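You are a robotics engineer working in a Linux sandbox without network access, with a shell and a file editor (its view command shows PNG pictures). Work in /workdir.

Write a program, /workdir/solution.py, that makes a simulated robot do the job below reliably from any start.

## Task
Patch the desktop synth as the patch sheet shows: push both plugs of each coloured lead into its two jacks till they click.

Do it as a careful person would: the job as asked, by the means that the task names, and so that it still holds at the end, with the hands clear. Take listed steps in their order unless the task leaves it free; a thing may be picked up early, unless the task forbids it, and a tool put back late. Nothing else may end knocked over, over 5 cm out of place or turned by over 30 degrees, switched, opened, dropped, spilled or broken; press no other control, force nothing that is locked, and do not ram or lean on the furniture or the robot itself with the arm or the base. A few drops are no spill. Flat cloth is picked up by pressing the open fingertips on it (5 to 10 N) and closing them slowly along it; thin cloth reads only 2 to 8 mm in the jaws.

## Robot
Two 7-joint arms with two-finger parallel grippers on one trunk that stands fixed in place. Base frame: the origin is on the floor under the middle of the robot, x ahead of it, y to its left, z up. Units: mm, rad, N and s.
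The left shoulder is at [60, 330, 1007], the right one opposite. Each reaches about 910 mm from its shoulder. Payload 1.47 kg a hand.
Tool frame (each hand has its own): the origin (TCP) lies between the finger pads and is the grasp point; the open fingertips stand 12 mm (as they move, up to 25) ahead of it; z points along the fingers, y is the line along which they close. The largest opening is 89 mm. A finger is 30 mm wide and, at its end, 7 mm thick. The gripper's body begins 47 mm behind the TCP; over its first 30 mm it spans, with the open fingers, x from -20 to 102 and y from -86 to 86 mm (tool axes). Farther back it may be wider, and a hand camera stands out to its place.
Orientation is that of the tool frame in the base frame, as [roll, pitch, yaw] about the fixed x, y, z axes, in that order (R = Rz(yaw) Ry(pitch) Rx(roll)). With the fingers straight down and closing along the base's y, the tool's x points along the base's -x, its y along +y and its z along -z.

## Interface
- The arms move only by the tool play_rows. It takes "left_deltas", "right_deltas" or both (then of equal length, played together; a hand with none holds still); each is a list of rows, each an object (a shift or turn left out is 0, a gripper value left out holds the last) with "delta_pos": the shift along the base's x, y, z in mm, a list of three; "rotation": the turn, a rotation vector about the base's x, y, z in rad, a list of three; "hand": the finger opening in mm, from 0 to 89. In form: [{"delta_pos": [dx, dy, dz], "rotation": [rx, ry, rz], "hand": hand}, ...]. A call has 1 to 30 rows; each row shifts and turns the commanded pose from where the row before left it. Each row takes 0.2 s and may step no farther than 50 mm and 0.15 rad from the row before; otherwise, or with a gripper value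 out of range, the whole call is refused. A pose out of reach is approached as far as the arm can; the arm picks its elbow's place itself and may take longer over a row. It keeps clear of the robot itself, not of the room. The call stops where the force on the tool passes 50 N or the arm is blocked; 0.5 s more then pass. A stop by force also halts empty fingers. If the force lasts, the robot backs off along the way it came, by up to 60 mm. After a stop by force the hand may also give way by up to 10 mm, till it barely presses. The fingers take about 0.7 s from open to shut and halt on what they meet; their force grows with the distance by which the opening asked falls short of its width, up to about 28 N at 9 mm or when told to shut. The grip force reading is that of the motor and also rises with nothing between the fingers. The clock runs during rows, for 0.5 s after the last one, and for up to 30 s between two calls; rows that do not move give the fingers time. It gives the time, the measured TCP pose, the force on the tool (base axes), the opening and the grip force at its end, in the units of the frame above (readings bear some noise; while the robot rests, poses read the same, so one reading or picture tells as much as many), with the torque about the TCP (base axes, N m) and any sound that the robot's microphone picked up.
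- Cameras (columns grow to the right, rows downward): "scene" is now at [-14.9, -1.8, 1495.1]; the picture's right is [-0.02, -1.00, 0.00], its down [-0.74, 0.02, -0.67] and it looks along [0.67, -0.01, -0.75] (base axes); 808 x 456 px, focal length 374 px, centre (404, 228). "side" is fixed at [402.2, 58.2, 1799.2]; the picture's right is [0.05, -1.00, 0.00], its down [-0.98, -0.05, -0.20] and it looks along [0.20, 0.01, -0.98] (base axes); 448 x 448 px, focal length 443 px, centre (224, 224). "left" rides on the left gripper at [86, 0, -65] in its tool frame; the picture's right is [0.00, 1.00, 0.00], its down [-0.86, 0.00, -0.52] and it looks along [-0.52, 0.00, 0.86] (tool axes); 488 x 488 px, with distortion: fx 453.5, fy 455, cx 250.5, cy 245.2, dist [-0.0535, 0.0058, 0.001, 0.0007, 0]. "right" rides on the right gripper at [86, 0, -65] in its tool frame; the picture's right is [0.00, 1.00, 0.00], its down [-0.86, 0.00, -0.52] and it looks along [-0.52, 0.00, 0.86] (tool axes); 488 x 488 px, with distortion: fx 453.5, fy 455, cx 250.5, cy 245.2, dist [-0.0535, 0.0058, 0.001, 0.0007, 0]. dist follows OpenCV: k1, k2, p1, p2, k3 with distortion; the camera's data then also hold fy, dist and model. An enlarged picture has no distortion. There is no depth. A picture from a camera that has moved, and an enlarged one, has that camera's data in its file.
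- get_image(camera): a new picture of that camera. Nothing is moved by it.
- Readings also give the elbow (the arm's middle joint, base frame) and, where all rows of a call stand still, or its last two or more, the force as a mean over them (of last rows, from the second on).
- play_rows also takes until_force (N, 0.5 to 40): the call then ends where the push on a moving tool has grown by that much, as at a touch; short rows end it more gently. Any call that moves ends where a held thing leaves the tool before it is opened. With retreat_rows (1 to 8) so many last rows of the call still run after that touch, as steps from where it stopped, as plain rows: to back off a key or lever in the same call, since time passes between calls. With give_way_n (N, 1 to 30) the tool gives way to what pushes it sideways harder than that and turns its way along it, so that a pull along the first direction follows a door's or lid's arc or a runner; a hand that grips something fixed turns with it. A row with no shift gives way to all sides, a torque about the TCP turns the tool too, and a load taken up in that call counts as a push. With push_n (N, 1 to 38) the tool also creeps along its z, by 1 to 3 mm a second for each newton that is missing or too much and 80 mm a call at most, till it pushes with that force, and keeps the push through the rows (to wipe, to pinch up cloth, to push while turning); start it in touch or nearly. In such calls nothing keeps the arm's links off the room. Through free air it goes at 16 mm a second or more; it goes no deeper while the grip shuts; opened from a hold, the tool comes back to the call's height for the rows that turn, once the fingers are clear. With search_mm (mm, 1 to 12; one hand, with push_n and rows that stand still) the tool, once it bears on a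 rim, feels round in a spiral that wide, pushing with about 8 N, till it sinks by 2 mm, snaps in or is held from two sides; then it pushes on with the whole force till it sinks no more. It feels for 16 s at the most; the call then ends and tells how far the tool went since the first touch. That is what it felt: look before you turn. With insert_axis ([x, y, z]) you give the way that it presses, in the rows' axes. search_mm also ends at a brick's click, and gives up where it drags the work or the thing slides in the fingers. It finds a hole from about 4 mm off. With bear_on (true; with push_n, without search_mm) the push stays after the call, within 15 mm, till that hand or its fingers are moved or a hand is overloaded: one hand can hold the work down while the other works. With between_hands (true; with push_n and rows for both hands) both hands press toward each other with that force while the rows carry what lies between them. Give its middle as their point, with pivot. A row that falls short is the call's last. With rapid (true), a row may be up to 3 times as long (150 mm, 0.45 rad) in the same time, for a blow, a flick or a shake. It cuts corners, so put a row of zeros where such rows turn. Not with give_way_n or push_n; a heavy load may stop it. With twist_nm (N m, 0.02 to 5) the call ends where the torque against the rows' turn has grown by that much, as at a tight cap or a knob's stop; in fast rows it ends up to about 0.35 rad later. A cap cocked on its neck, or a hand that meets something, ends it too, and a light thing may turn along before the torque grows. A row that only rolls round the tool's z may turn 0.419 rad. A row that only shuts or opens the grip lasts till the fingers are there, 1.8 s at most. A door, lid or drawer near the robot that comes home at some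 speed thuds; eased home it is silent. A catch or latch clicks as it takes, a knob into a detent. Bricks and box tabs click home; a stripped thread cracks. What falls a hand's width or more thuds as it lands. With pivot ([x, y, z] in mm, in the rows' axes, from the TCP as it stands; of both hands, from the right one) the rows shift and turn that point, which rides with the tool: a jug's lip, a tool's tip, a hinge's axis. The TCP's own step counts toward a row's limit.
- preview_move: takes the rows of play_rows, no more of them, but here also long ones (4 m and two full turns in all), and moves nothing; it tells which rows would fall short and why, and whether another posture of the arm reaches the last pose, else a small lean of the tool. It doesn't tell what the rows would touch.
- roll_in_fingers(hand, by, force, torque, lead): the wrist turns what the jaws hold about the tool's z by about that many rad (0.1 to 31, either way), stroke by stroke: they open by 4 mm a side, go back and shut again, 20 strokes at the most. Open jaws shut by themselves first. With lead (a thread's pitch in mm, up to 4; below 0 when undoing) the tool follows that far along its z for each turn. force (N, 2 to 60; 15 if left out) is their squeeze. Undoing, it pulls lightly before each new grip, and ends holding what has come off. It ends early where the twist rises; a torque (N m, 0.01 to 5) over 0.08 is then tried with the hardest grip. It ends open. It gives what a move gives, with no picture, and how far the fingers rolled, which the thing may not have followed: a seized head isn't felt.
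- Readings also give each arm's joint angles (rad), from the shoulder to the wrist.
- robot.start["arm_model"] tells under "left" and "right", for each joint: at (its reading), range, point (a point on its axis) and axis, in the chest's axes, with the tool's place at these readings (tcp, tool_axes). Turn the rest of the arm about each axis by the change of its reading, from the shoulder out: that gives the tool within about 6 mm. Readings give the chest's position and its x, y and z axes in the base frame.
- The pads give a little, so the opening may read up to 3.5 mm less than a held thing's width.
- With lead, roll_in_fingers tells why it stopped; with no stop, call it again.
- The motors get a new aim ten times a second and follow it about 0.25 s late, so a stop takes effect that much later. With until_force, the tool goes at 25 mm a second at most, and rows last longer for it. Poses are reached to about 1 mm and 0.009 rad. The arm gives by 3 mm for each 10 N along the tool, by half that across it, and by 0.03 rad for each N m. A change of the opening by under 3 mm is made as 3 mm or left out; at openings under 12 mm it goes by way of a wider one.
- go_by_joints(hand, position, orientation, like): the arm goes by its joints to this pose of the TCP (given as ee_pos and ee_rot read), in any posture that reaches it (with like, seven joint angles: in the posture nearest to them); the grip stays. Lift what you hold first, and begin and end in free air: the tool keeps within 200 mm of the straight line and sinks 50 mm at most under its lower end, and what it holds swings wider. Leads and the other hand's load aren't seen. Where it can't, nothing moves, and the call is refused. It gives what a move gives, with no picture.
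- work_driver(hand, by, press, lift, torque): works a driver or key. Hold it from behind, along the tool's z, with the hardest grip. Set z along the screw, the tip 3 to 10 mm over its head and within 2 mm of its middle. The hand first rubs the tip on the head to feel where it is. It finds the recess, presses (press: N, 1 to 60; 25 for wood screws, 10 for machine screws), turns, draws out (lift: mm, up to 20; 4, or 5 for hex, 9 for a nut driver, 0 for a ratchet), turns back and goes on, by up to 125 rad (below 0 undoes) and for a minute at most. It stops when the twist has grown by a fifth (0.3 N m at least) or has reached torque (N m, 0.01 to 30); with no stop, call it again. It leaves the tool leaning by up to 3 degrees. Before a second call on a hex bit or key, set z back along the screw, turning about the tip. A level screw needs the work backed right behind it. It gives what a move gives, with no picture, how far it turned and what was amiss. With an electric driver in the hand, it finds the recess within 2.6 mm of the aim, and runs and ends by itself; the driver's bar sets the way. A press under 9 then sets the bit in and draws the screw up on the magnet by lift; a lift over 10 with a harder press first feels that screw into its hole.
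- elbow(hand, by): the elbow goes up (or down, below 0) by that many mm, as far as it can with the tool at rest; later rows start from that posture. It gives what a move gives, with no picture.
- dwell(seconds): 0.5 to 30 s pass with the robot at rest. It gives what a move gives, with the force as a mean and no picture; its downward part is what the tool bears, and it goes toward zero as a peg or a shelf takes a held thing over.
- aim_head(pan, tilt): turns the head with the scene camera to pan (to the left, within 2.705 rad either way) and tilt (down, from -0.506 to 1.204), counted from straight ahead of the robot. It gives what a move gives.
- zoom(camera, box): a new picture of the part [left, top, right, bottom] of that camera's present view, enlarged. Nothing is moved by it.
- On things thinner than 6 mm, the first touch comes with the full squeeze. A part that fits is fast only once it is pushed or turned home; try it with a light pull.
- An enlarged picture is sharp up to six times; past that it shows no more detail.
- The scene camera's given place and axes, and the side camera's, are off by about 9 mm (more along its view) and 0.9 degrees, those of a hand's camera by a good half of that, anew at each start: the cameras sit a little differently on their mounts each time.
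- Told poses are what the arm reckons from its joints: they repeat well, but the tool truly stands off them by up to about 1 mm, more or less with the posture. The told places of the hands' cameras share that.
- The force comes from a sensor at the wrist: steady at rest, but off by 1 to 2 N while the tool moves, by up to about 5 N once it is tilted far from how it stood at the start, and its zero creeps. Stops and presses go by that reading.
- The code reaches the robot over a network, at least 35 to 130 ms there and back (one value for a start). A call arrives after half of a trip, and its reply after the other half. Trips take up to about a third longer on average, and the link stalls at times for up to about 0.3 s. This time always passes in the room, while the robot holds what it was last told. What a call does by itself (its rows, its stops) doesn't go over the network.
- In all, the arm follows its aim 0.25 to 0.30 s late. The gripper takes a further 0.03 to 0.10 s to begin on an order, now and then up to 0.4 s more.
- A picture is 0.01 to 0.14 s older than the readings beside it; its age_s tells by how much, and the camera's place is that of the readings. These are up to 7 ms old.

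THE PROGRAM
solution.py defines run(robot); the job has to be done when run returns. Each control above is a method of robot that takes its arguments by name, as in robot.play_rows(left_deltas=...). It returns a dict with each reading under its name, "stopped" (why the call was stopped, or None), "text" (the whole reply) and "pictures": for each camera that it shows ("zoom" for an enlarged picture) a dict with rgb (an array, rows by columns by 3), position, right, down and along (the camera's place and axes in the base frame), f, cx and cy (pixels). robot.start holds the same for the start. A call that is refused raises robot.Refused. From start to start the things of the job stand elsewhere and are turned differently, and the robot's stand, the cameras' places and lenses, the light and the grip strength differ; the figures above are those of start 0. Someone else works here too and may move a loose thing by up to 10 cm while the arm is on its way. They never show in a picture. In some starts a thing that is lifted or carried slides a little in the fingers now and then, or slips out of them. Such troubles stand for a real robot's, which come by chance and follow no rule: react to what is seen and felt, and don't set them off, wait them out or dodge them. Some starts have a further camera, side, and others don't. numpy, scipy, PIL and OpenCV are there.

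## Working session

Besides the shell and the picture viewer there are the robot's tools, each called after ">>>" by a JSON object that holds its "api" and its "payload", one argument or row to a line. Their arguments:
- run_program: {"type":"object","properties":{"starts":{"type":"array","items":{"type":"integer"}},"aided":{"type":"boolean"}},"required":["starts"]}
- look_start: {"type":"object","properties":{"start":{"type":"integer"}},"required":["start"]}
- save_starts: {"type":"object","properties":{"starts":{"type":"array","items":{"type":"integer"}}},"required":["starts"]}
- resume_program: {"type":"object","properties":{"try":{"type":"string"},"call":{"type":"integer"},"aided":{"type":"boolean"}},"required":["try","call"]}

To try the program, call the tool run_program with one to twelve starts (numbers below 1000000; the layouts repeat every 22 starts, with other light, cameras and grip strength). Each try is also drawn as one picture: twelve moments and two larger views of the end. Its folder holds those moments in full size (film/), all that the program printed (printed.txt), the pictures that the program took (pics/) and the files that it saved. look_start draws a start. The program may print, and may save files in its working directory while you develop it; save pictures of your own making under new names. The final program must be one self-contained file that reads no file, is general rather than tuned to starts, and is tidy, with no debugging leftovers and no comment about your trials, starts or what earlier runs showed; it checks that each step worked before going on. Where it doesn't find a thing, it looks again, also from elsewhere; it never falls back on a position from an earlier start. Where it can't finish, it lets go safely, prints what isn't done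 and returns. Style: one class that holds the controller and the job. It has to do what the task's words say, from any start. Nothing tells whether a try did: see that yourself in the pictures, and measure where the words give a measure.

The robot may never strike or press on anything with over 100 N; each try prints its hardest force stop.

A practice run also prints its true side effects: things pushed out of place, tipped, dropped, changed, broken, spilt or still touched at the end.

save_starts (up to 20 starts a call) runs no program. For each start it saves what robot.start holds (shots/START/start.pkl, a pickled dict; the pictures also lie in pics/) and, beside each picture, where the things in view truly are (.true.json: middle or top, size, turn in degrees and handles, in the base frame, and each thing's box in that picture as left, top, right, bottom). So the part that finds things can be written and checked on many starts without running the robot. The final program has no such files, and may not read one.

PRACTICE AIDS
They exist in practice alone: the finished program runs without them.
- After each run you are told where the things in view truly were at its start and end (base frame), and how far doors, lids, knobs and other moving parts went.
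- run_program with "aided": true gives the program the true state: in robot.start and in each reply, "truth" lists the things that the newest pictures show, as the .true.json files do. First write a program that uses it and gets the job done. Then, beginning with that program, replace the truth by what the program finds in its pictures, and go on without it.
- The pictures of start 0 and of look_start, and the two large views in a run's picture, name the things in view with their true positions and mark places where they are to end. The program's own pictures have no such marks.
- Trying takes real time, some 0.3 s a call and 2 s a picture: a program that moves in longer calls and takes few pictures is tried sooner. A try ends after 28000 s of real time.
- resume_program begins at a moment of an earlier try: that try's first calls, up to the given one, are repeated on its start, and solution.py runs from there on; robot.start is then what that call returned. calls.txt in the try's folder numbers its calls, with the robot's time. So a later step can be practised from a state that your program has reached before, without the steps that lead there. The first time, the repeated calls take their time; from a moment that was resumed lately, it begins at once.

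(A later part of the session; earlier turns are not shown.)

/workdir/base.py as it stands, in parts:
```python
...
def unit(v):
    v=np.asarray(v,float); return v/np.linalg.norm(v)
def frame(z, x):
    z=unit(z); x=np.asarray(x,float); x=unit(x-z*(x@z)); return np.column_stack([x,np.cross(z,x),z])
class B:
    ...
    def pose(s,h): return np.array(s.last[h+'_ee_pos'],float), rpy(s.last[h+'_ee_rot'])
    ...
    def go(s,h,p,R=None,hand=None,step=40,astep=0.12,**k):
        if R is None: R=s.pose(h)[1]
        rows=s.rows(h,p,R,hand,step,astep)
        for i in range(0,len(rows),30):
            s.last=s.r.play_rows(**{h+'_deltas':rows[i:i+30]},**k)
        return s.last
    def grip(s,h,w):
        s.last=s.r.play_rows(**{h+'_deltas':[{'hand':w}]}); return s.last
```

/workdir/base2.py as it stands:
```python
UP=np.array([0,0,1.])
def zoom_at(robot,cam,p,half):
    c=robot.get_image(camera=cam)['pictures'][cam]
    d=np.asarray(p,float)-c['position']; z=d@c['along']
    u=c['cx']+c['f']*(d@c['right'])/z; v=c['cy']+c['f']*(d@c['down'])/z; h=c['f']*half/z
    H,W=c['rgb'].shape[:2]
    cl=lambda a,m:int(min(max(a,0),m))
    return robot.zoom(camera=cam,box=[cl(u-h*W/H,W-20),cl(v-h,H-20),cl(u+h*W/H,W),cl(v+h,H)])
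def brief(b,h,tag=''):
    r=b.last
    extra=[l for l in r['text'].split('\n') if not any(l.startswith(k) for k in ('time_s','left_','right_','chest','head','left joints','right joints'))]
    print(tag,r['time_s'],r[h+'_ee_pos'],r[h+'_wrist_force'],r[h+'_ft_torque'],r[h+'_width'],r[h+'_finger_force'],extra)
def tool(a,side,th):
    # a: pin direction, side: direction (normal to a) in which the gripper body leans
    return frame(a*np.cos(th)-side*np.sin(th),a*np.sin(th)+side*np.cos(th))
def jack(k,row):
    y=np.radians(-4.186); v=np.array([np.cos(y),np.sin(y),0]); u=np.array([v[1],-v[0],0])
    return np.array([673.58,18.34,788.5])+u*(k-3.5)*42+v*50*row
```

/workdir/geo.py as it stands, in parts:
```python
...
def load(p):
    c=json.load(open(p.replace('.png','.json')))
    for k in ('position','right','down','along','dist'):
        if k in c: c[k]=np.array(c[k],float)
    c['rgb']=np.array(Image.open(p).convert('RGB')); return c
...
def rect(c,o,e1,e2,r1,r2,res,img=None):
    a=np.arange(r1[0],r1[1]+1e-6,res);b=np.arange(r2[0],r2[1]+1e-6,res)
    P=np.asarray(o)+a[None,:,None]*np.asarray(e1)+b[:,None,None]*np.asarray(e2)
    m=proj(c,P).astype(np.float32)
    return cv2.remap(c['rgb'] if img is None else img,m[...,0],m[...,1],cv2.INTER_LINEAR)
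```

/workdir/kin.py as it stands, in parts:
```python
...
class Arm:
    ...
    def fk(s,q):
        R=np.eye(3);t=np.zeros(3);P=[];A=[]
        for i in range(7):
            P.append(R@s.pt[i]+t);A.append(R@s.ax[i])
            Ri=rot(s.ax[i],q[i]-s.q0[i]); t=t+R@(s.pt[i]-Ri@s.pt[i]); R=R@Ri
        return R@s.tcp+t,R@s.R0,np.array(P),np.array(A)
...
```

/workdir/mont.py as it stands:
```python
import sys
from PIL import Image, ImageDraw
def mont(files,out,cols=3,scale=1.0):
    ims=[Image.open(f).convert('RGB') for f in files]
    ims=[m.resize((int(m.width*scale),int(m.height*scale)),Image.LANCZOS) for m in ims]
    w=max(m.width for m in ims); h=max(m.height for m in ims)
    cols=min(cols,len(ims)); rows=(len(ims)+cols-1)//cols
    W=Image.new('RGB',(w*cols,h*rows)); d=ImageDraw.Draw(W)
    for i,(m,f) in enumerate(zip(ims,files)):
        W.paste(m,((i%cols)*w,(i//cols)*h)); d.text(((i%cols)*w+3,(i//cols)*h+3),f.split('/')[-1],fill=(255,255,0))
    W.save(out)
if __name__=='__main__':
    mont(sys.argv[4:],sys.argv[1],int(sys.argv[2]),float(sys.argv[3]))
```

```bash
cd /workdir; cat > t.py <<'EOF'
import pickle, json, numpy as np
from kin import *
np.set_printoptions(precision=2,suppress=True,linewidth=170)
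st=pickle.load(open('shots/0/start.pkl','rb'))
print(st.keys())
for h in ('left','right'):
    a=Arm(st,h); p,R,P,A=a.fk(np.zeros(7)); print(h,p,'\n',R,'\n',np.c_[P,A,a.lim])
for i in range(22):
    st=pickle.load(open(f'shots/{i}/start.pkl','rb'))
    t=json.load(open(f'shots/{i}/pics/000_scene.true.json'))['things']
    d={x['name'].split()[0]:x['centre'][:2] for x in t if 'lead' in x['name']}
    print(i,st['chest position'],st['head pan, tilt'],np.array(st['left_ee_pos']).round(),np.array(st['right_ee_pos']).round(),'side' in st['pictures'],d)
EOF
python3 t.py
```

```text
dict_keys(['stopped', 'text', 'time_s', 'left_ee_pos', 'left_ee_rot', 'left_wrist_force', 'left_ft_torque', 'left_width', 'left_finger_force', 'left_joint angles', 'left_elbow', 'right_ee_pos', 'right_ee_rot', 'right_wrist_force', 'right_ft_torque', 'right_width', 'right_finger_force', 'right_joint angles', 'right_elbow', 'chest position', 'chest axes', 'head pan, tilt', 'pictures', 'arm_model'])
left [ -40.77  329.8  1889.39] 
 [[-1.  0. -0.]
 [-0. -1.  0.]
 [-0.  0.  1.]] 
 [[  60.1   329.9  1007.1     0.      0.     -1.     -3.05    3.05]
 [  60.1   329.9  1007.1     0.      1.      0.     -2.02    2.06]
 [  60.16  329.89 1300.14   -0.      0.     -1.     -3.05    3.05]
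 [ 112.66  329.87 1300.12    0.      1.      0.     -0.05    3.16]
 [  35.25  329.91 1642.58   -0.      0.     -1.     -3.05    3.05]
 [  35.25  329.91 1642.58    0.      1.      0.     -1.66    3.11]
 [ -40.81  329.87 1739.59   -0.     -0.     -1.     -3.05    3.05]]
right [ -40.73 -330.11 1889.4 ] 
 [[-1.  0. -0.]
 [-0. -1. -0.]
 [-0. -0.  1.]] 
 [[  60.1  -330.1  1007.1     0.      0.      1.     -3.05    3.05]
 [  60.1  -330.1  1007.1     0.      1.      0.     -2.02    2.06]
 [  60.09 -330.15 1300.09   -0.     -0.      1.     -3.05    3.05]
 [ 112.57 -330.16 1300.15    0.      1.      0.     -0.05    3.16]
 [  35.14 -330.13 1642.68   -0.     -0.      1.     -3.05    3.05]
 [  35.14 -330.13 1642.68    0.      1.      0.     -1.66    3.11]
 [ -40.81 -330.12 1739.6     0.     -0.      1.     -3.05    3.05]]
0 [0.1, -0.1, 1007.1] [-0.021, 0.841] [ 442.  139. 1008.] [ 405. -224. 1078.] True {'red': [769.0, -237.0], 'orange': [820.0, 361.0], 'yellow': [567.0, -243.0], 'green': [586.0, 274.0], 'blue': [810.0, 272.0], 'purple': [541.0, -117.0]}
1 [0.0, -0.0, 1006.9] [0.11, 0.887] [ 431.  167. 1069.] [ 418. -198. 1038.] True {'red': [765.0, -235.0], 'orange': [663.0, 352.0], 'yellow': [553.0, -292.0], 'green': [574.0, 255.0], 'blue': [751.0, 322.0], 'purple': [577.0, -10.0]}
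2 [-0.1, -0.1, 1006.9] [-0.007, 0.843] [ 439.  145. 1042.] [ 556. -246.  999.] True {'red': [767.0, -250.0], 'orange': [674.0, 370.0], 'yellow': [542.0, -207.0], 'green': [558.0, 274.0], 'blue': [710.0, 263.0], 'purple': [551.0, -44.0]}
3 [-0.1, -0.1, 1006.9] [-0.023, 0.88] [ 414.  208. 1082.] [ 428. -177. 1024.] True {'red': [716.0, -234.0], 'orange': [750.0, 321.0], 'yellow': [577.0, -244.0], 'green': [517.0, 302.0], 'blue': [738.0, 272.0], 'purple': [539.0, -11.0]}
4 [-0.0, 0.0, 1007.0] [-0.017, 0.848] [ 441.  140. 1049.] [ 430. -171. 1066.] True {'red': [730.0, -240.0], 'orange': [699.0, 384.0], 'yellow': [498.0, -245.0], 'green': [573.0, 247.0], 'blue': [795.0, 313.0], 'purple': [525.0, -76.0]}
5 [0.0, 0.1, 1006.9] [-0.028, 0.869] [ 410.  216. 1061.] [ 416. -204. 1088.] True {'red': [769.0, -238.0], 'orange': [646.0, 381.0], 'yellow': [537.0, -229.0], 'green': [524.0, 247.0], 'blue': [712.0, 273.0], 'purple': [573.0, -39.0]}
6 [0.0, 0.0, 1007.0] [-0.031, 0.836] [ 374.  116. 1092.] [ 396. -240. 1102.] True {'red': [849.0, -332.0], 'orange': [681.0, 250.0], 'yellow': [575.0, -306.0], 'green': [586.0, 170.0], 'blue': [776.0, 177.0], 'purple': [564.0, -173.0]}
7 [-0.2, -0.2, 1007.0] [-0.22, 0.864] [ 387.   64. 1088.] [ 386. -306. 1051.] True {'red': [723.0, -394.0], 'orange': [688.0, 246.0], 'yellow': [571.0, -389.0], 'green': [526.0, 107.0], 'blue': [756.0, 118.0], 'purple': [556.0, -181.0]}
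8 [-0.2, -0.1, 1006.9] [-0.099, 0.852] [ 376.  110. 1083.] [ 409. -216. 1072.] True {'red': [738.0, -330.0], 'orange': [690.0, 245.0], 'yellow': [510.0, -343.0], 'green': [531.0, 191.0], 'blue': [794.0, 170.0], 'purple': [573.0, -182.0]}
9 [-0.0, -0.1, 1007.0] [0.56, 0.801] [ 363.  453. 1102.] [ 448. -428. 1095.] True {'red': [825.0, 279.0], 'orange': [389.0, 717.0], 'yellow': [634.0, 118.0], 'green': [293.0, 505.0], 'blue': [463.0, 673.0], 'purple': [516.0, 253.0]}
10 [-0.0, -0.0, 1007.0] [-0.133, 0.833] [ 536.   17. 1017.] [ 468. -414. 1056.] True {'red': [727.0, -429.0], 'orange': [716.0, 176.0], 'yellow': [564.0, -467.0], 'green': [553.0, 65.0], 'blue': [726.0, 81.0], 'purple': [589.0, -262.0]}
11 [-0.1, -0.0, 1007.2] [-0.066, 0.864] [ 431.  166. 1058.] [ 421. -193. 1069.] True {'red': [764.0, -287.0], 'orange': [761.0, 279.0], 'yellow': [549.0, -304.0], 'green': [580.0, 207.0], 'blue': [742.0, 212.0], 'purple': [510.0, -69.0]}
12 [0.0, -0.0, 1006.8] [-0.103, 0.867] [ 380.   94. 1092.] [ 412. -211. 1022.] True {'red': [758.0, -318.0], 'orange': [680.0, 295.0], 'yellow': [540.0, -335.0], 'green': [526.0, 165.0], 'blue': [738.0, 170.0], 'purple': [536.0, -120.0]}
13 [0.1, 0.0, 1007.0] [0.007, 0.862] [ 363.  147. 1086.] [ 466. -202. 1069.] True {'red': [787.0, -242.0], 'orange': [785.0, 368.0], 'yellow': [569.0, -295.0], 'green': [523.0, 292.0], 'blue': [738.0, 270.0], 'purple': [509.0, 25.0]}
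14 [-0.2, -0.1, 1007.0] [-0.051, 0.878] [ 408.  216. 1063.] [ 437. -152. 1070.] True {'red': [738.0, -230.0], 'orange': [799.0, 336.0], 'yellow': [511.0, -205.0], 'green': [537.0, 267.0], 'blue': [815.0, 296.0], 'purple': [574.0, -44.0]}
15 [-0.0, 0.0, 1007.0] [-0.147, 0.831] [ 511.   15. 1011.] [ 422. -320. 1016.] True {'red': [721.0, -429.0], 'orange': [714.0, 173.0], 'yellow': [578.0, -406.0], 'green': [544.0, 52.0], 'blue': [809.0, 82.0], 'purple': [571.0, -310.0]}
16 [0.3, 0.1, 1006.9] [0.016, 0.857] [ 440.  145. 1058.] [ 409. -217. 1042.] True {'red': [747.0, -284.0], 'orange': [743.0, 348.0], 'yellow': [536.0, -315.0], 'green': [539.0, 251.0], 'blue': [749.0, 220.0], 'purple': [526.0, -16.0]}
17 [0.0, 0.1, 1007.0] [-0.021, 0.876] [ 488.  114. 1044.] [ 394. -243. 1102.] True {'red': [735.0, -327.0], 'orange': [707.0, 267.0], 'yellow': [534.0, -318.0], 'green': [550.0, 213.0], 'blue': [758.0, 130.0], 'purple': [542.0, -104.0]}
18 [-0.1, 0.1, 1007.0] [-0.035, 0.855] [ 409.  216. 1064.] [ 436. -156. 1069.] True {'red': [836.0, -207.0], 'orange': [827.0, 391.0], 'yellow': [576.0, -201.0], 'green': [539.0, 251.0], 'blue': [708.0, 292.0], 'purple': [566.0, -77.0]}
19 [-0.1, 0.1, 1007.0] [-0.091, 0.829] [ 440.  143. 1009.] [ 393. -245. 1088.] True {'red': [744.0, -359.0], 'orange': [846.0, 225.0], 'yellow': [567.0, -393.0], 'green': [588.0, 167.0], 'blue': [712.0, 212.0], 'purple': [598.0, -127.0]}
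20 [-0.1, -0.0, 1007.2] [-0.183, 0.867] [ 482.  111. 1002.] [ 408. -345. 1091.] True {'red': [732.0, -365.0], 'orange': [789.0, 221.0], 'yellow': [524.0, -377.0], 'green': [556.0, 158.0], 'blue': [795.0, 125.0], 'purple': [525.0, -142.0]}
21 [0.2, -0.0, 1007.0] [-0.113, 0.859] [ 448.  114. 1035.] [ 462. -271. 1013.] True {'red': [814.0, -301.0], 'orange': [694.0, 283.0], 'yellow': [605.0, -294.0], 'green': [604.0, 168.0], 'blue': [832.0, 156.0], 'purple': [578.0, -142.0]}
```

```bash
cd /workdir; cat > base3.py <<'EOF'
def rot(axis,a):
    x,y,z=axis; K=np.array([[0,-z,y],[z,0,-x],[-y,x,0]]); return np.eye(3)+np.sin(a)*K+(1-np.cos(a))*K@K
class Arm:
    def __init__(s,start,h):
        m=start['arm_model'][h]; s.q0=np.array(m['at']); s.lim=np.array(m['range']); s.pt=np.array(m['point'])+start['chest position']
        s.ax=np.array([unit(a) for a in m['axis']]); s.tcp=np.array(m['tcp'])+start['chest position']; s.R0=np.array(m['tool_axes'])
    def fk(s,q):
        R=np.eye(3);t=np.zeros(3);P=[];A=[]
        for i in range(7):
            P.append(R@s.pt[i]+t);A.append(R@s.ax[i])
            Ri=rot(s.ax[i],q[i]-s.q0[i]); t=t+R@(s.pt[i]-Ri@s.pt[i]); R=R@Ri
        return R@s.tcp+t,R@s.R0,np.array(P),np.array(A)
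    def ik(s,p,R,q,it=60):
        q=np.array(q,float)
        for _ in range(it):
            pp,RR,P,A=s.fk(q); e=np.r_[(p-pp)/300,Rot.from_matrix(R@RR.T).as_rotvec()]
            if np.linalg.norm(e)<1e-3: return q,0
            J=np.vstack([np.cross(A,pp-P).T/300,A.T])
            dq=J.T@np.linalg.solve(J@J.T+1e-3*np.eye(6),e); dq*=min(1,0.3/np.abs(dq).max())
            q=np.clip(q+dq,s.lim[:,0],s.lim[:,1])
        return q,np.linalg.norm(e)*300
    def posture(s,p,R):
        d=p-s.pt[0]; az=np.arctan2(d[1],d[0])*s.ax[0][2]; best=None
        for j7 in (0,1.8,-1.8):
            q,e=s.ik(p,R,[az,0.5,0,1.4,0,0.9,j7]); c=e*10+abs(q[2])+abs(q[4])*.3+abs(q[6])*.2
            if best is None or c<best[0]: best=(c,q,e)
        return best[1],best[2]
def getarms(robot):
    st=robot.start if 'arm_model' in robot.start else pickle.load(open('/workdir/shots/0/start.pkl','rb'))
    return {h:Arm(st,h) for h in ('left','right')}
def gj(b,h,p,R):
    p=np.array(p,float); q,e=b.arms[h].posture(p,R)
    b.last=b.r.go_by_joints(hand=h,position=p.tolist(),orientation=Rot.from_matrix(R).as_euler('xyz').tolist(),like=q.tolist())
    print('gj',h,q.round(2),round(e,1),b.last[h+'_joint angles'],b.last['time_s'])
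def extra(r): return [l[:150] for l in r['text'].split('\n') if not any(l.startswith(k) for k in ('time_s','left_','right_','chest','head','left joints','right joints'))]
def insert(b,h,J,R2,sh_t,xdir,seat=True):
    robot=b.r
    ydir=np.cross(UP,xdir)
    for dx,dy in ((0,0),(2,0),(-2,0),(1,2),(1,-2),(-1,2),(-1,-2),(4,0),(-4,0),(3,2),(3,-2),(-3,2),(-3,-2)):
        off=xdir*dx+ydir*dy
        b.go(h,J+off+UP*34-R2@sh_t,R2,step=10)
        p=b.pose(h)[0]; b.go(h,J+off+UP*21-R2@sh_t,R2,step=1.5,until_force=4)
        q=b.pose(h)[0]+R2@sh_t-J; print(dx,dy,q.round(1),b.last[h+'_wrist_force'],b.last[h+'_joint angles'])
        if np.linalg.norm(q[:2])>8: return False
        if q[2]<24: break
        b.go(h,p,R2,step=5)
    else: return False
    for i in range(16 if seat else 2):
        b.last=robot.play_rows(**{h+'_deltas':[{'delta_pos':[0,0,-2]},{},{}]}); brief(b,h,'in %s'%(b.pose(h)[0]+R2@sh_t-J).round(1))
        if b.last[h+'_wrist_force'][2]>40 or b.last['stopped']: break
        if 'click' in b.last['text']: print(b.last['text'], {k:v for k,v in b.last.items() if k!='text'}); break
    return True
EOF
cat > exp.py <<'EOF'
def run(robot):
    b=B(robot); h='left'; b.arms=getarms(robot)
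    D=frame([0,0,-1],[1,0,0])
    gj(b,'left',[380,480,1100],frame([0,0,-1],[1,0.4,0])); gj(b,'right',[380,-480,1100],frame([0,0,-1],[1,-0.4,0]))
    robot.get_image(camera='scene'); zoom_at(robot,'scene',[680,0,760],230)
    gj(b,'right',[480,-300,1000],frame([0.45,0.8,-0.4],[0,0,1]))
    t=[x for x in robot.start['truth']] if 'truth' in robot.start else None
    c=np.array([721.,286,737]); e=np.array([756.,288,737]); 
    if t:
        L=[x for x in t if x['name']=='blue patch lead'][0]; print(L); e=np.array(L['corners'][0]); 
    a=unit(c-e); sh=c+a*5
    R=frame([0,0,-1],-a); tcp=sh-a*21+UP*19.5
    gj(b,h,tcp+UP*130+[-30,0,0],R); robot.get_image(camera=h)
    b.go(h,tcp+UP*130+[-30,90,0],R,hand=26); robot.get_image(camera=h)
    b.go(h,tcp+UP*60,R); robot.get_image(camera=h)
    b.go(h,tcp+UP*12,R); robot.get_image(camera=h)
    b.go(h,tcp-UP*8,R,step=3,until_force=3); brief(b,h,'touch %s'%tcp)
    b.go(h,b.pose(h)[0]+UP*1.0,R); b.grip(h,0); brief(b,h,'grip')
    robot.get_image(camera=h)
    p,R=b.pose(h); sh_t=R.T@(sh-p); sh_t[1]=0; print('shoulder in tool',sh_t)
    b.go(h,p+UP*230+[-60,0,0],R,step=25); robot.get_image(camera=h); print(b.last['left_joint angles'])
    J=jack(3,0); R2=frame([1,-0.2,0],UP)
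    b.go(h,np.array([540,240,980])-R2@sh_t,R2,step=25); brief(b,h); print(b.last['left_joint angles'])
    robot.get_image(camera='right'); robot.get_image(camera=h)
    b.go(h,np.array([540,180,900])-R2@sh_t,R2,step=15); robot.get_image(camera='right')
    b.go(h,np.array([570,70,840])-R2@sh_t,R2,step=15); robot.get_image(camera='right')
    b.go(h,J+UP*38-R2@sh_t,R2,step=10); brief(b,h); print(b.last['left_joint angles'])
    robot.get_image(camera='right'); robot.get_image(camera=h)
    insert(b,h,J,R2,sh_t,R2[:,2])
    robot.get_image(camera=h); zoom_at(robot,'right',J,80)
    b.go(h,b.pose(h)[0]+UP*2); b.grip(h,24); brief(b,h)
    b.go(h,b.pose(h)[0]-R2[:,2]*60+UP*40,step=20); brief(b,h)
    robot.get_image(camera=h); robot.get_image(camera='right')
    gj(b,h,[600,120,920],D); robot.get_image(camera=h)
    b.go(h,[600,40,920],D); robot.get_image(camera=h)
EOF
cat base.py base2.py base3.py exp.py > solution.py
```

```text
(no output)
```

>>> {"api": "run_program", "payload": {
  "starts": [0],
  "aided": true
}}

```text
start 0: the program ran to its end; ended at 70 s after 63 calls; force stops 0; side effects: none; picture: runs/009_start0/film.png
truly, at the start (base frame, mm): red patch lead middle [769.0, -237.0, 733.0]; red patch plug middle [682.0, -211.0, 737.0], turned -45.0 degrees; red patch plug middle [680.0, -255.0, 737.0], turned 68.0 degrees; orange patch lead middle [820.0, 361.0, 733.0]; orange patch plug middle [733.0, 390.0, 737.0], turned -66.0 degrees; orange patch plug middle [730.0, 346.0, 737.0], turned 21.0 degrees; yellow patch lead middle [567.0, -243.0, 733.0]; yellow patch plug middle [583.0, -153.0, 737.0], turned -12.0 degrees; yellow patch plug middle [539.0, -157.0, 737.0], turned -41.0 degrees; green patch lead middle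 [586.0, 274.0, 733.0]; green patch plug middle [537.0, 197.0, 737.0], turned -2.0 degrees; green patch plug middle [579.0, 184.0, 737.0], turned 146.0 degrees; blue patch lead middle [810.0, 272.0, 733.0]; blue patch plug middle [721.0, 286.0, 737.0], turned -68.0 degrees; blue patch plug middle [725.0, 242.0, 737.0], turned 78.0 degrees; purple patch lead middle [541.0, -117.0, 733.0]
truly, at the end (base frame, mm): red patch lead middle [769.0, -237.0, 733.0]; red patch plug middle [682.0, -211.0, 737.0], turned -45.0 degrees; red patch plug middle [680.0, -255.0, 737.0], turned 68.0 degrees; orange patch lead middle [820.0, 361.0, 733.0]; orange patch plug middle [733.0, 390.0, 737.0], turned -66.0 degrees; orange patch plug middle [730.0, 346.0, 737.0], turned 21.0 degrees; yellow patch lead middle [567.0, -243.0, 733.0]; yellow patch plug middle [583.0, -153.0, 737.0], turned -12.0 degrees; yellow patch plug middle [539.0, -157.0, 737.0], turned -41.0 degrees; green patch lead middle [586.0, 274.0, 733.0]; green patch plug middle [537.0, 197.0, 737.0], turned -2.0 degrees; green patch plug middle [579.0, 184.0, 737.0], turned 152.0 degrees; blue patch lead middle [682.0, 11.0, 815.0]; blue patch plug middle [676.0, 40.0, 793.0], turned 173.0 degrees; blue patch plug middle [604.0, 54.0, 754.0], turned -172.0 degrees; purple patch lead middle [541.0, -117.0, 733.0]
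asked; the commanded pose now lies on the row's line, as far along as the tool got"]
grip 21.9 [737.0, 286.1, 756.4] [0.1, -0.1, 0.2] [0.01, 0.02, 0.0] 14.1 28.1 []
shoulder in tool [-21.0865853    0.          19.04358429]
[0.077, 0.513, -0.01, 1.293, 0.01, 1.33, 0.143]
 28.2 [521.1, 243.1, 1001.8] [1.4, 0.5, 0.4] [0.04, 0.12, -0.11] 14.1 27.6 []
[0.106, 0.33, 0.073, 2.81, -0.019, -1.571, -0.026]
 35.8 [657.4, 43.0, 847.5] [1.2, 0.7, 0.5] [0.03, 0.12, -0.13] 14.1 28.1 []
[0.988, 1.18, -0.471, 1.887, 0.565, -1.232, 0.298]
0 0 [ 0.6  0.5 26.9] [3.1, 0.3, 0.9] [0.984, 1.215, -0.461, 1.857, 0.59, -1.241, 0.295]
2 0 [ 1.5  0.1 20.4] [0.9, 3.2, 1.5] [0.977, 1.232, -0.452, 1.838, 0.599, -1.239, 0.291]
in [ 1.5 -0.  19.2] 44.2 [657.9, 43.0, 828.8] [0.4, 3.5, 2.4] [0.18, 0.17, -0.1] 14.1 28.2 []
in [ 1.2 -0.1 18.2] 45.3 [657.6, 42.9, 827.8] [-0.1, 3.8, 3.6] [0.18, 0.17, -0.08] 14.1 28.2 []
in [ 1.2  0.1 16.9] 46.5 [657.6, 43.1, 826.5] [-0.4, 3.7, 4.0] [0.19, 0.16, -0.06] 14.1 27.7 []
in [ 1.2  0.1 14.6] 47.6 [657.6, 43.1, 824.2] [-0.3, 3.6, 4.0] [0.17, 0.17, -0.08] 14.1 28.2 []
in [ 1.1  0.2 12.3] 48.8 [657.5, 43.2, 821.9] [-0.1, 3.2, 4.3] [0.15, 0.13, -0.06] 14.1 28.2 []
in [ 1.1  0.2 11.8] 49.9 [657.5, 43.2, 821.4] [-0.7, 3.5, 5.9] [0.15, 0.14, -0.07] 14.1 27.2 []
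in [ 1.2  0.2 10.8] 51.1 [657.6, 43.2, 820.4] [-1.6, 4.0, 7.7] [0.17, 0.15, -0.07] 14.1 28.2 []
in [1.3 0.1 9.9] 52.2 [657.7, 43.1, 819.5] [-4.1, 4.4, 9.5] [0.2, 0.24, -0.05] 14.1 27.9 []
in [1.1 0.1 9.5] 53.4 [657.5, 43.1, 819.1] [-3.2, 4.6, 10.8] [0.19, 0.19, -0.06] 14.1 27.8 []
in [1.1 0.2 6.4] 54.5 [657.5, 43.2, 816.0] [-4.7, 4.9, 10.3] [0.18, 0.21, -0.07] 14.1 27.8 []
in [1.3 0.1 3.8] 55.7 [657.7, 43.1, 813.4] [-4.5, 4.8, 10.5] [0.17, 0.21, -0.09] 14.1 27.7 []
in [0.8 0.4 3. ] 56.8 [657.2, 43.4, 812.6] [-2.6, 4.2, 10.4] [0.16, 0.11, -0.05] 14.1 27.8 []
in [1.1 0.1 0.5] 58.0 [657.5, 43.1, 810.1] [-4.4, 4.7, 10.6] [0.18, 0.22, -0.06] 14.1 28.1 ['heard: snap']
in [ 1.   0.1 -0.5] 59.1 [657.4, 43.1, 809.1] [-5.5, 5.2, 12.0] [0.18, 0.21, -0.03] 14.1 28.1 []
in [ 1.   0.2 -0.6] 60.3 [657.4, 43.2, 809.0] [-6.6, 5.9, 14.5] [0.18, 0.17, -0.03] 14.1 28.1 []
in [ 1.   0.2 -0.7] 61.4 [657.4, 43.2, 808.9] [-7.8, 6.5, 17.5] [0.18, 0.12, -0.02] 14.1 27.9 []
 63.7 [657.3, 43.1, 808.8] [1.4, 0.6, 1.1] [0.04, 0.17, -0.12] 24.3 0.0 []
 65.0 [598.7, 53.5, 840.3] [1.6, 0.2, 1.0] [0.04, 0.14, -0.08] 24.3 0.0 []
gj left [ 0.43  0.41 -0.07  1.64  0.03  1.09  0.35] 0 [0.429, 0.405, -0.072, 1.642, 0.033, 1.093, 0.347] 68.6
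```

```bash
cd /workdir; head -12 runs/009_start0/printed.txt | cut -c1-250; P=runs/009_start0/pics; python3 mont.py v/m.png 5 0.8 $(ls $P/*.png | tail -n +6)
```

```text
gj left [-0.44 -0.41  0.    2.06  0.    1.49 -0.06] 0 [-0.429, -0.414, -0.009, 2.065, 0.0, 1.494, -0.052] 3.6
gj right [-0.44 -0.41  0.    2.06  0.    1.49 -0.06] 0 [-0.433, -0.417, -0.005, 2.066, 0.002, 1.489, -0.056] 7.2
gj right [-0.38 -0.24 -0.05  2.52  1.29  1.24 -2.21] 0 [-0.351, -0.239, -0.073, 2.519, 1.288, 1.234, -2.213] 10.5
{'name': 'blue patch lead', 'centre': [810.0, 272.0, 733.0], 'corners': [[844.0, 296.0, 732.0], [754.0, 289.0, 737.0], [758.0, 245.0, 737.0], [847.0, 255.0, 732.0]], 'top_z': 737.0}
gj left [ 0.08  0.69 -0.02  1.29  0.02  1.16  0.14] 0 [0.073, 0.693, -0.01, 1.293, 0.01, 1.155, 0.143] 12.7
touch [736.93430857 287.29547224 755.85226388] 19.4 [737.2, 287.2, 755.1] [-0.2, 0.0, 0.6] [0.0, -0.01, 0.0] 25.6 0.1 ["stopped in row 6 (left hand): the force on the tool changed by as much as was asked; the commanded pose now lies on the row's line
grip 21.9 [737.0, 286.1, 756.4] [0.1, -0.1, 0.2] [0.01, 0.02, 0.0] 14.1 28.1 []
shoulder in tool [-21.0865853    0.          19.04358429]
[0.077, 0.513, -0.01, 1.293, 0.01, 1.33, 0.143]
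 28.2 [521.1, 243.1, 1001.8] [1.4, 0.5, 0.4] [0.04, 0.12, -0.11] 14.1 27.6 []
[0.106, 0.33, 0.073, 2.81, -0.019, -1.571, -0.026]
 35.8 [657.4, 43.0, 847.5] [1.2, 0.7, 0.5] [0.03, 0.12, -0.13] 14.1 28.1 []
```

View /workdir/v/m.png

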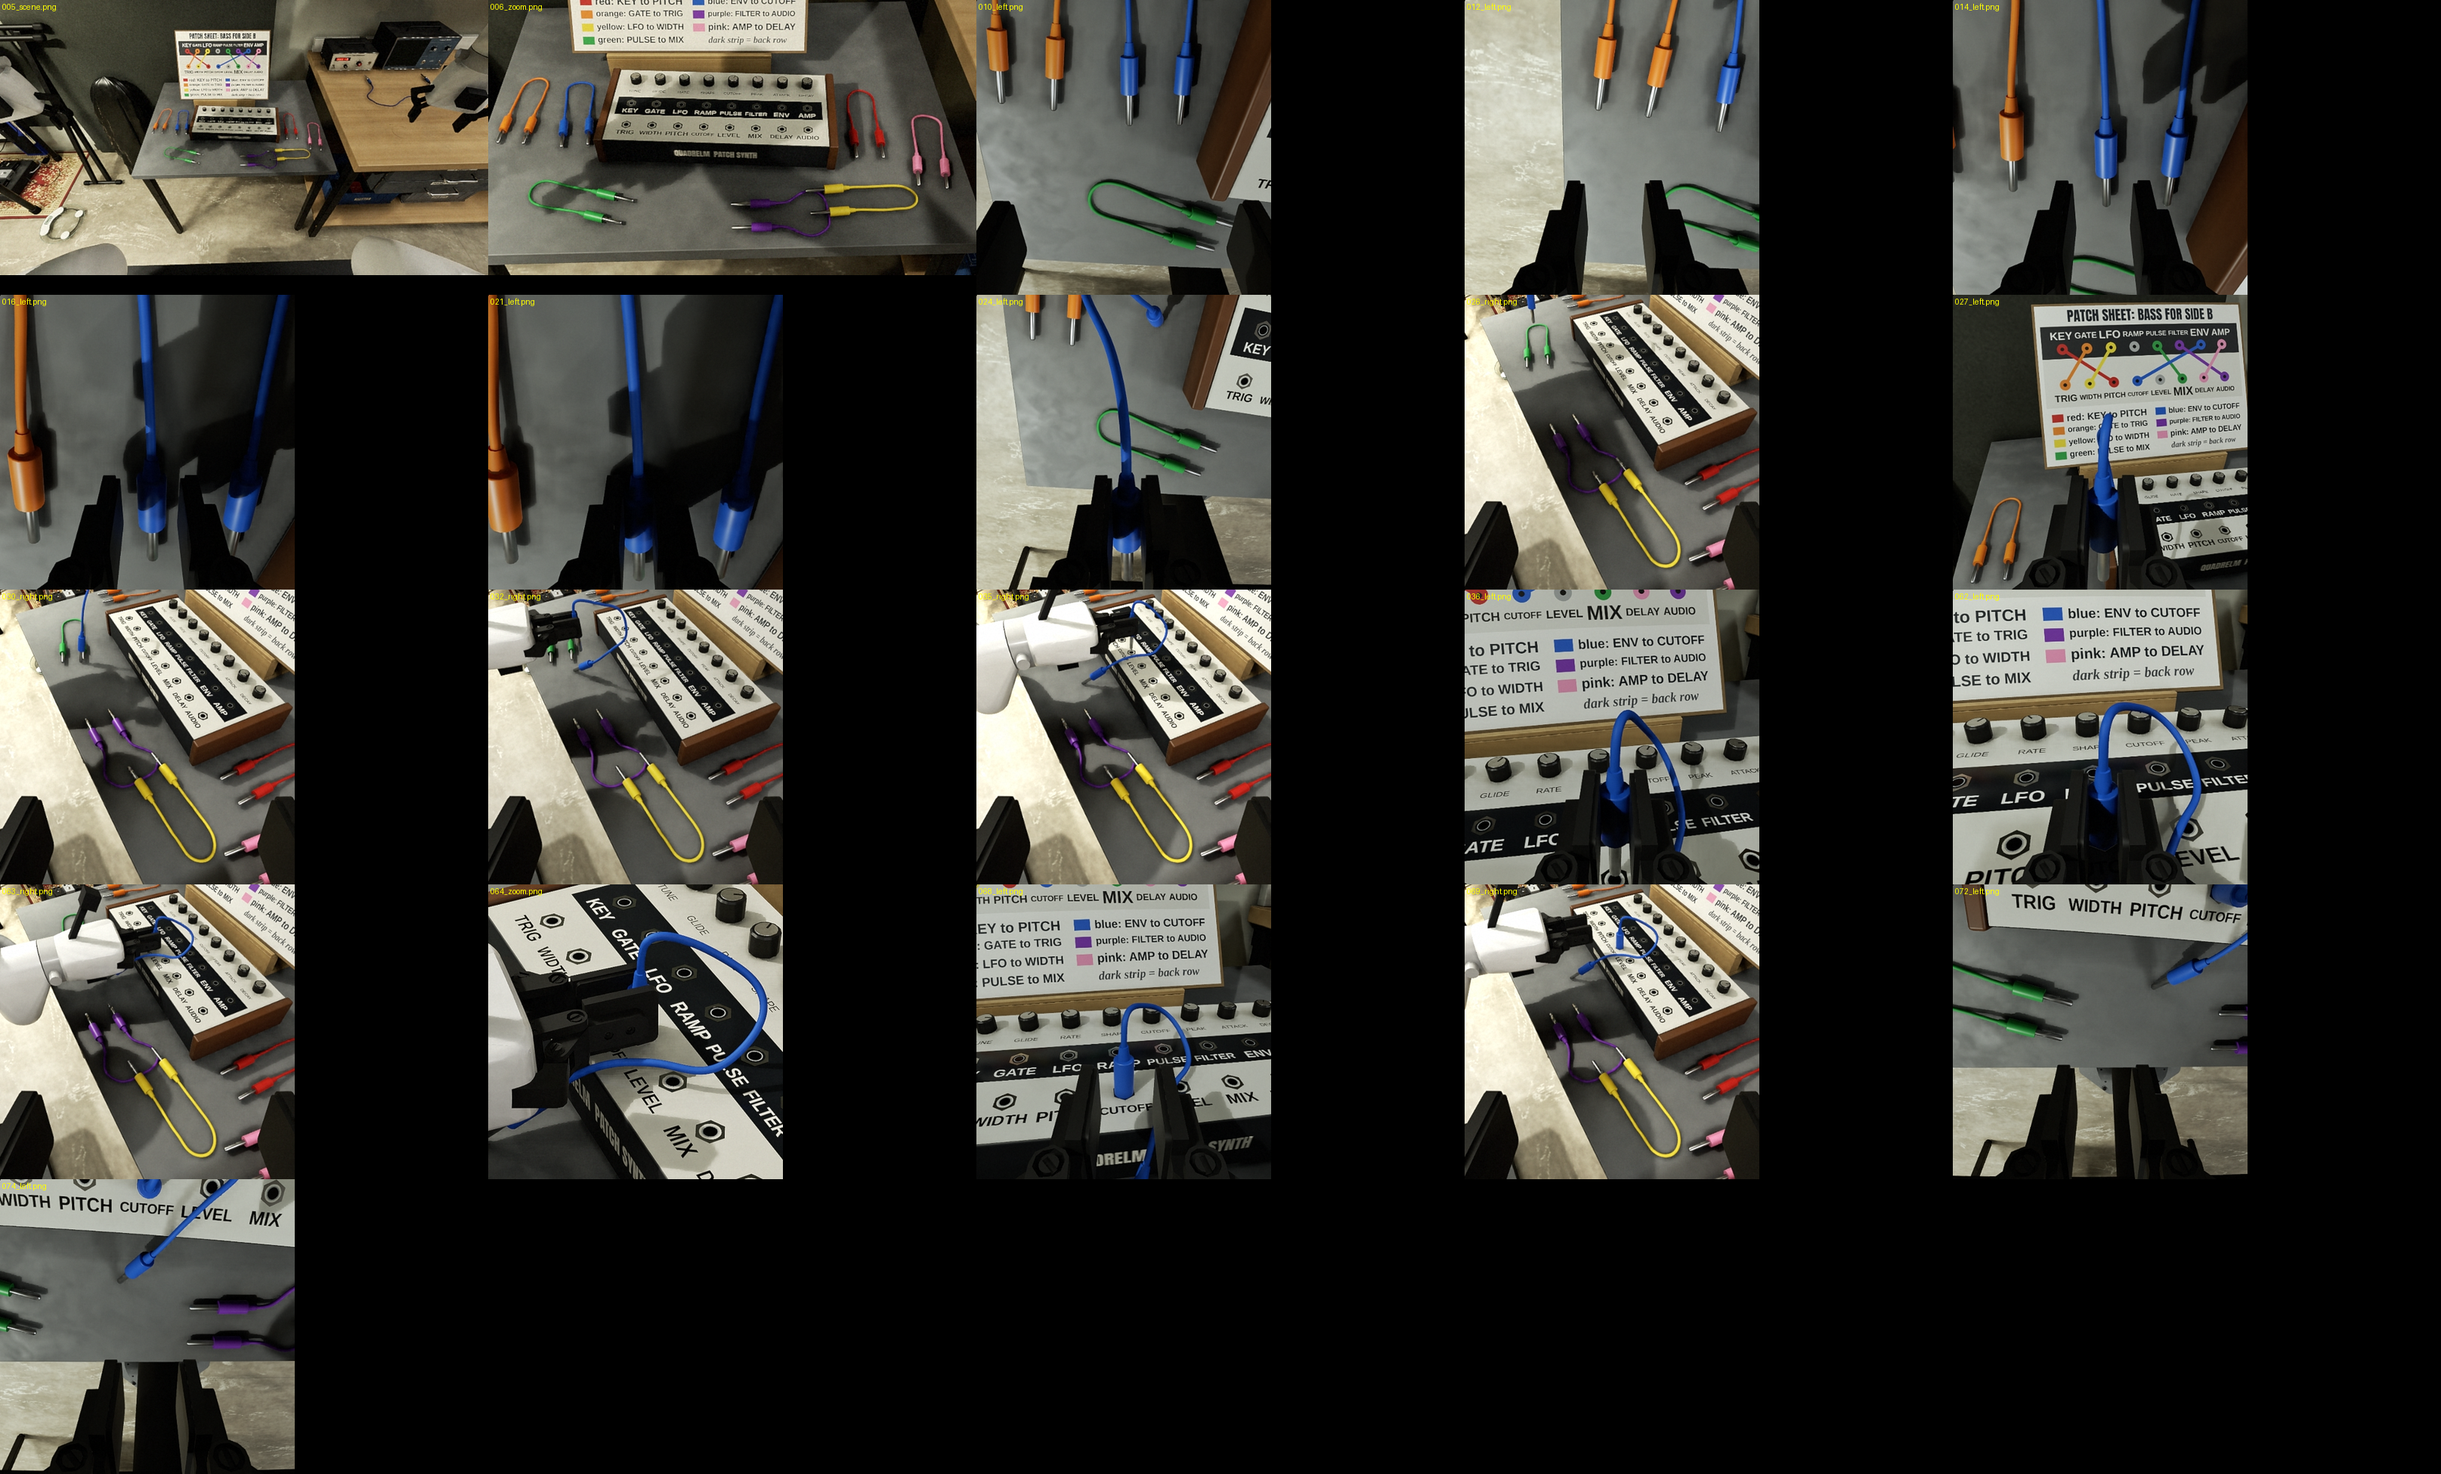

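```bash
cd /workdir; cat > t.py <<'EOF'
from geo import *
from base import *
# rectified gripper silhouettes with mm grid
out=[]
for f,p,R,e2 in (('005_zoom',[519.1,59.4,1000.4],[[-0.73085545,-0.67308296,0.11317965],[-0.08485981,-0.07492664,-0.99357174],[0.67723638,-0.73576173,-0.00235715]],1),):
    c=load('runs/007_start0/pics/'+f+'.png'); R=np.array(R)
    im=rect(c,p,R[:,2],R[:,e2],(-200,50),(-90,90),0.25)
    im=(255*(im/255.)**0.5).astype(np.uint8)
    for z in range(-200,51,25): cv2.line(im,((z+200)*4,0),((z+200)*4,720),(255,0,0) if z else (0,255,0),1)
    for y in range(-80,81,20): cv2.line(im,(0,(y+90)*4),(1000,(y+90)*4),(255,0,0) if y else (0,255,0),1)
    out.append(im)
c=load('runs/009_start0/pics/063_right.png'); R=frame([1,-0.2,0],[0,0,1])
Image.fromarray(out[0]).save('v/a.png')
a=load('runs/009_start0/pics/005_scene.png'); b=load('runs/009_start0/pics/027_left.png')
Image.fromarray(np.hstack([cv2.resize(a['rgb'][30:230,260:480],None,fx=4,fy=4),cv2.resize(b['rgb'],(800,800))])).save('v/b.png')
EOF
python3 t.py
```

```text
(no output)
```

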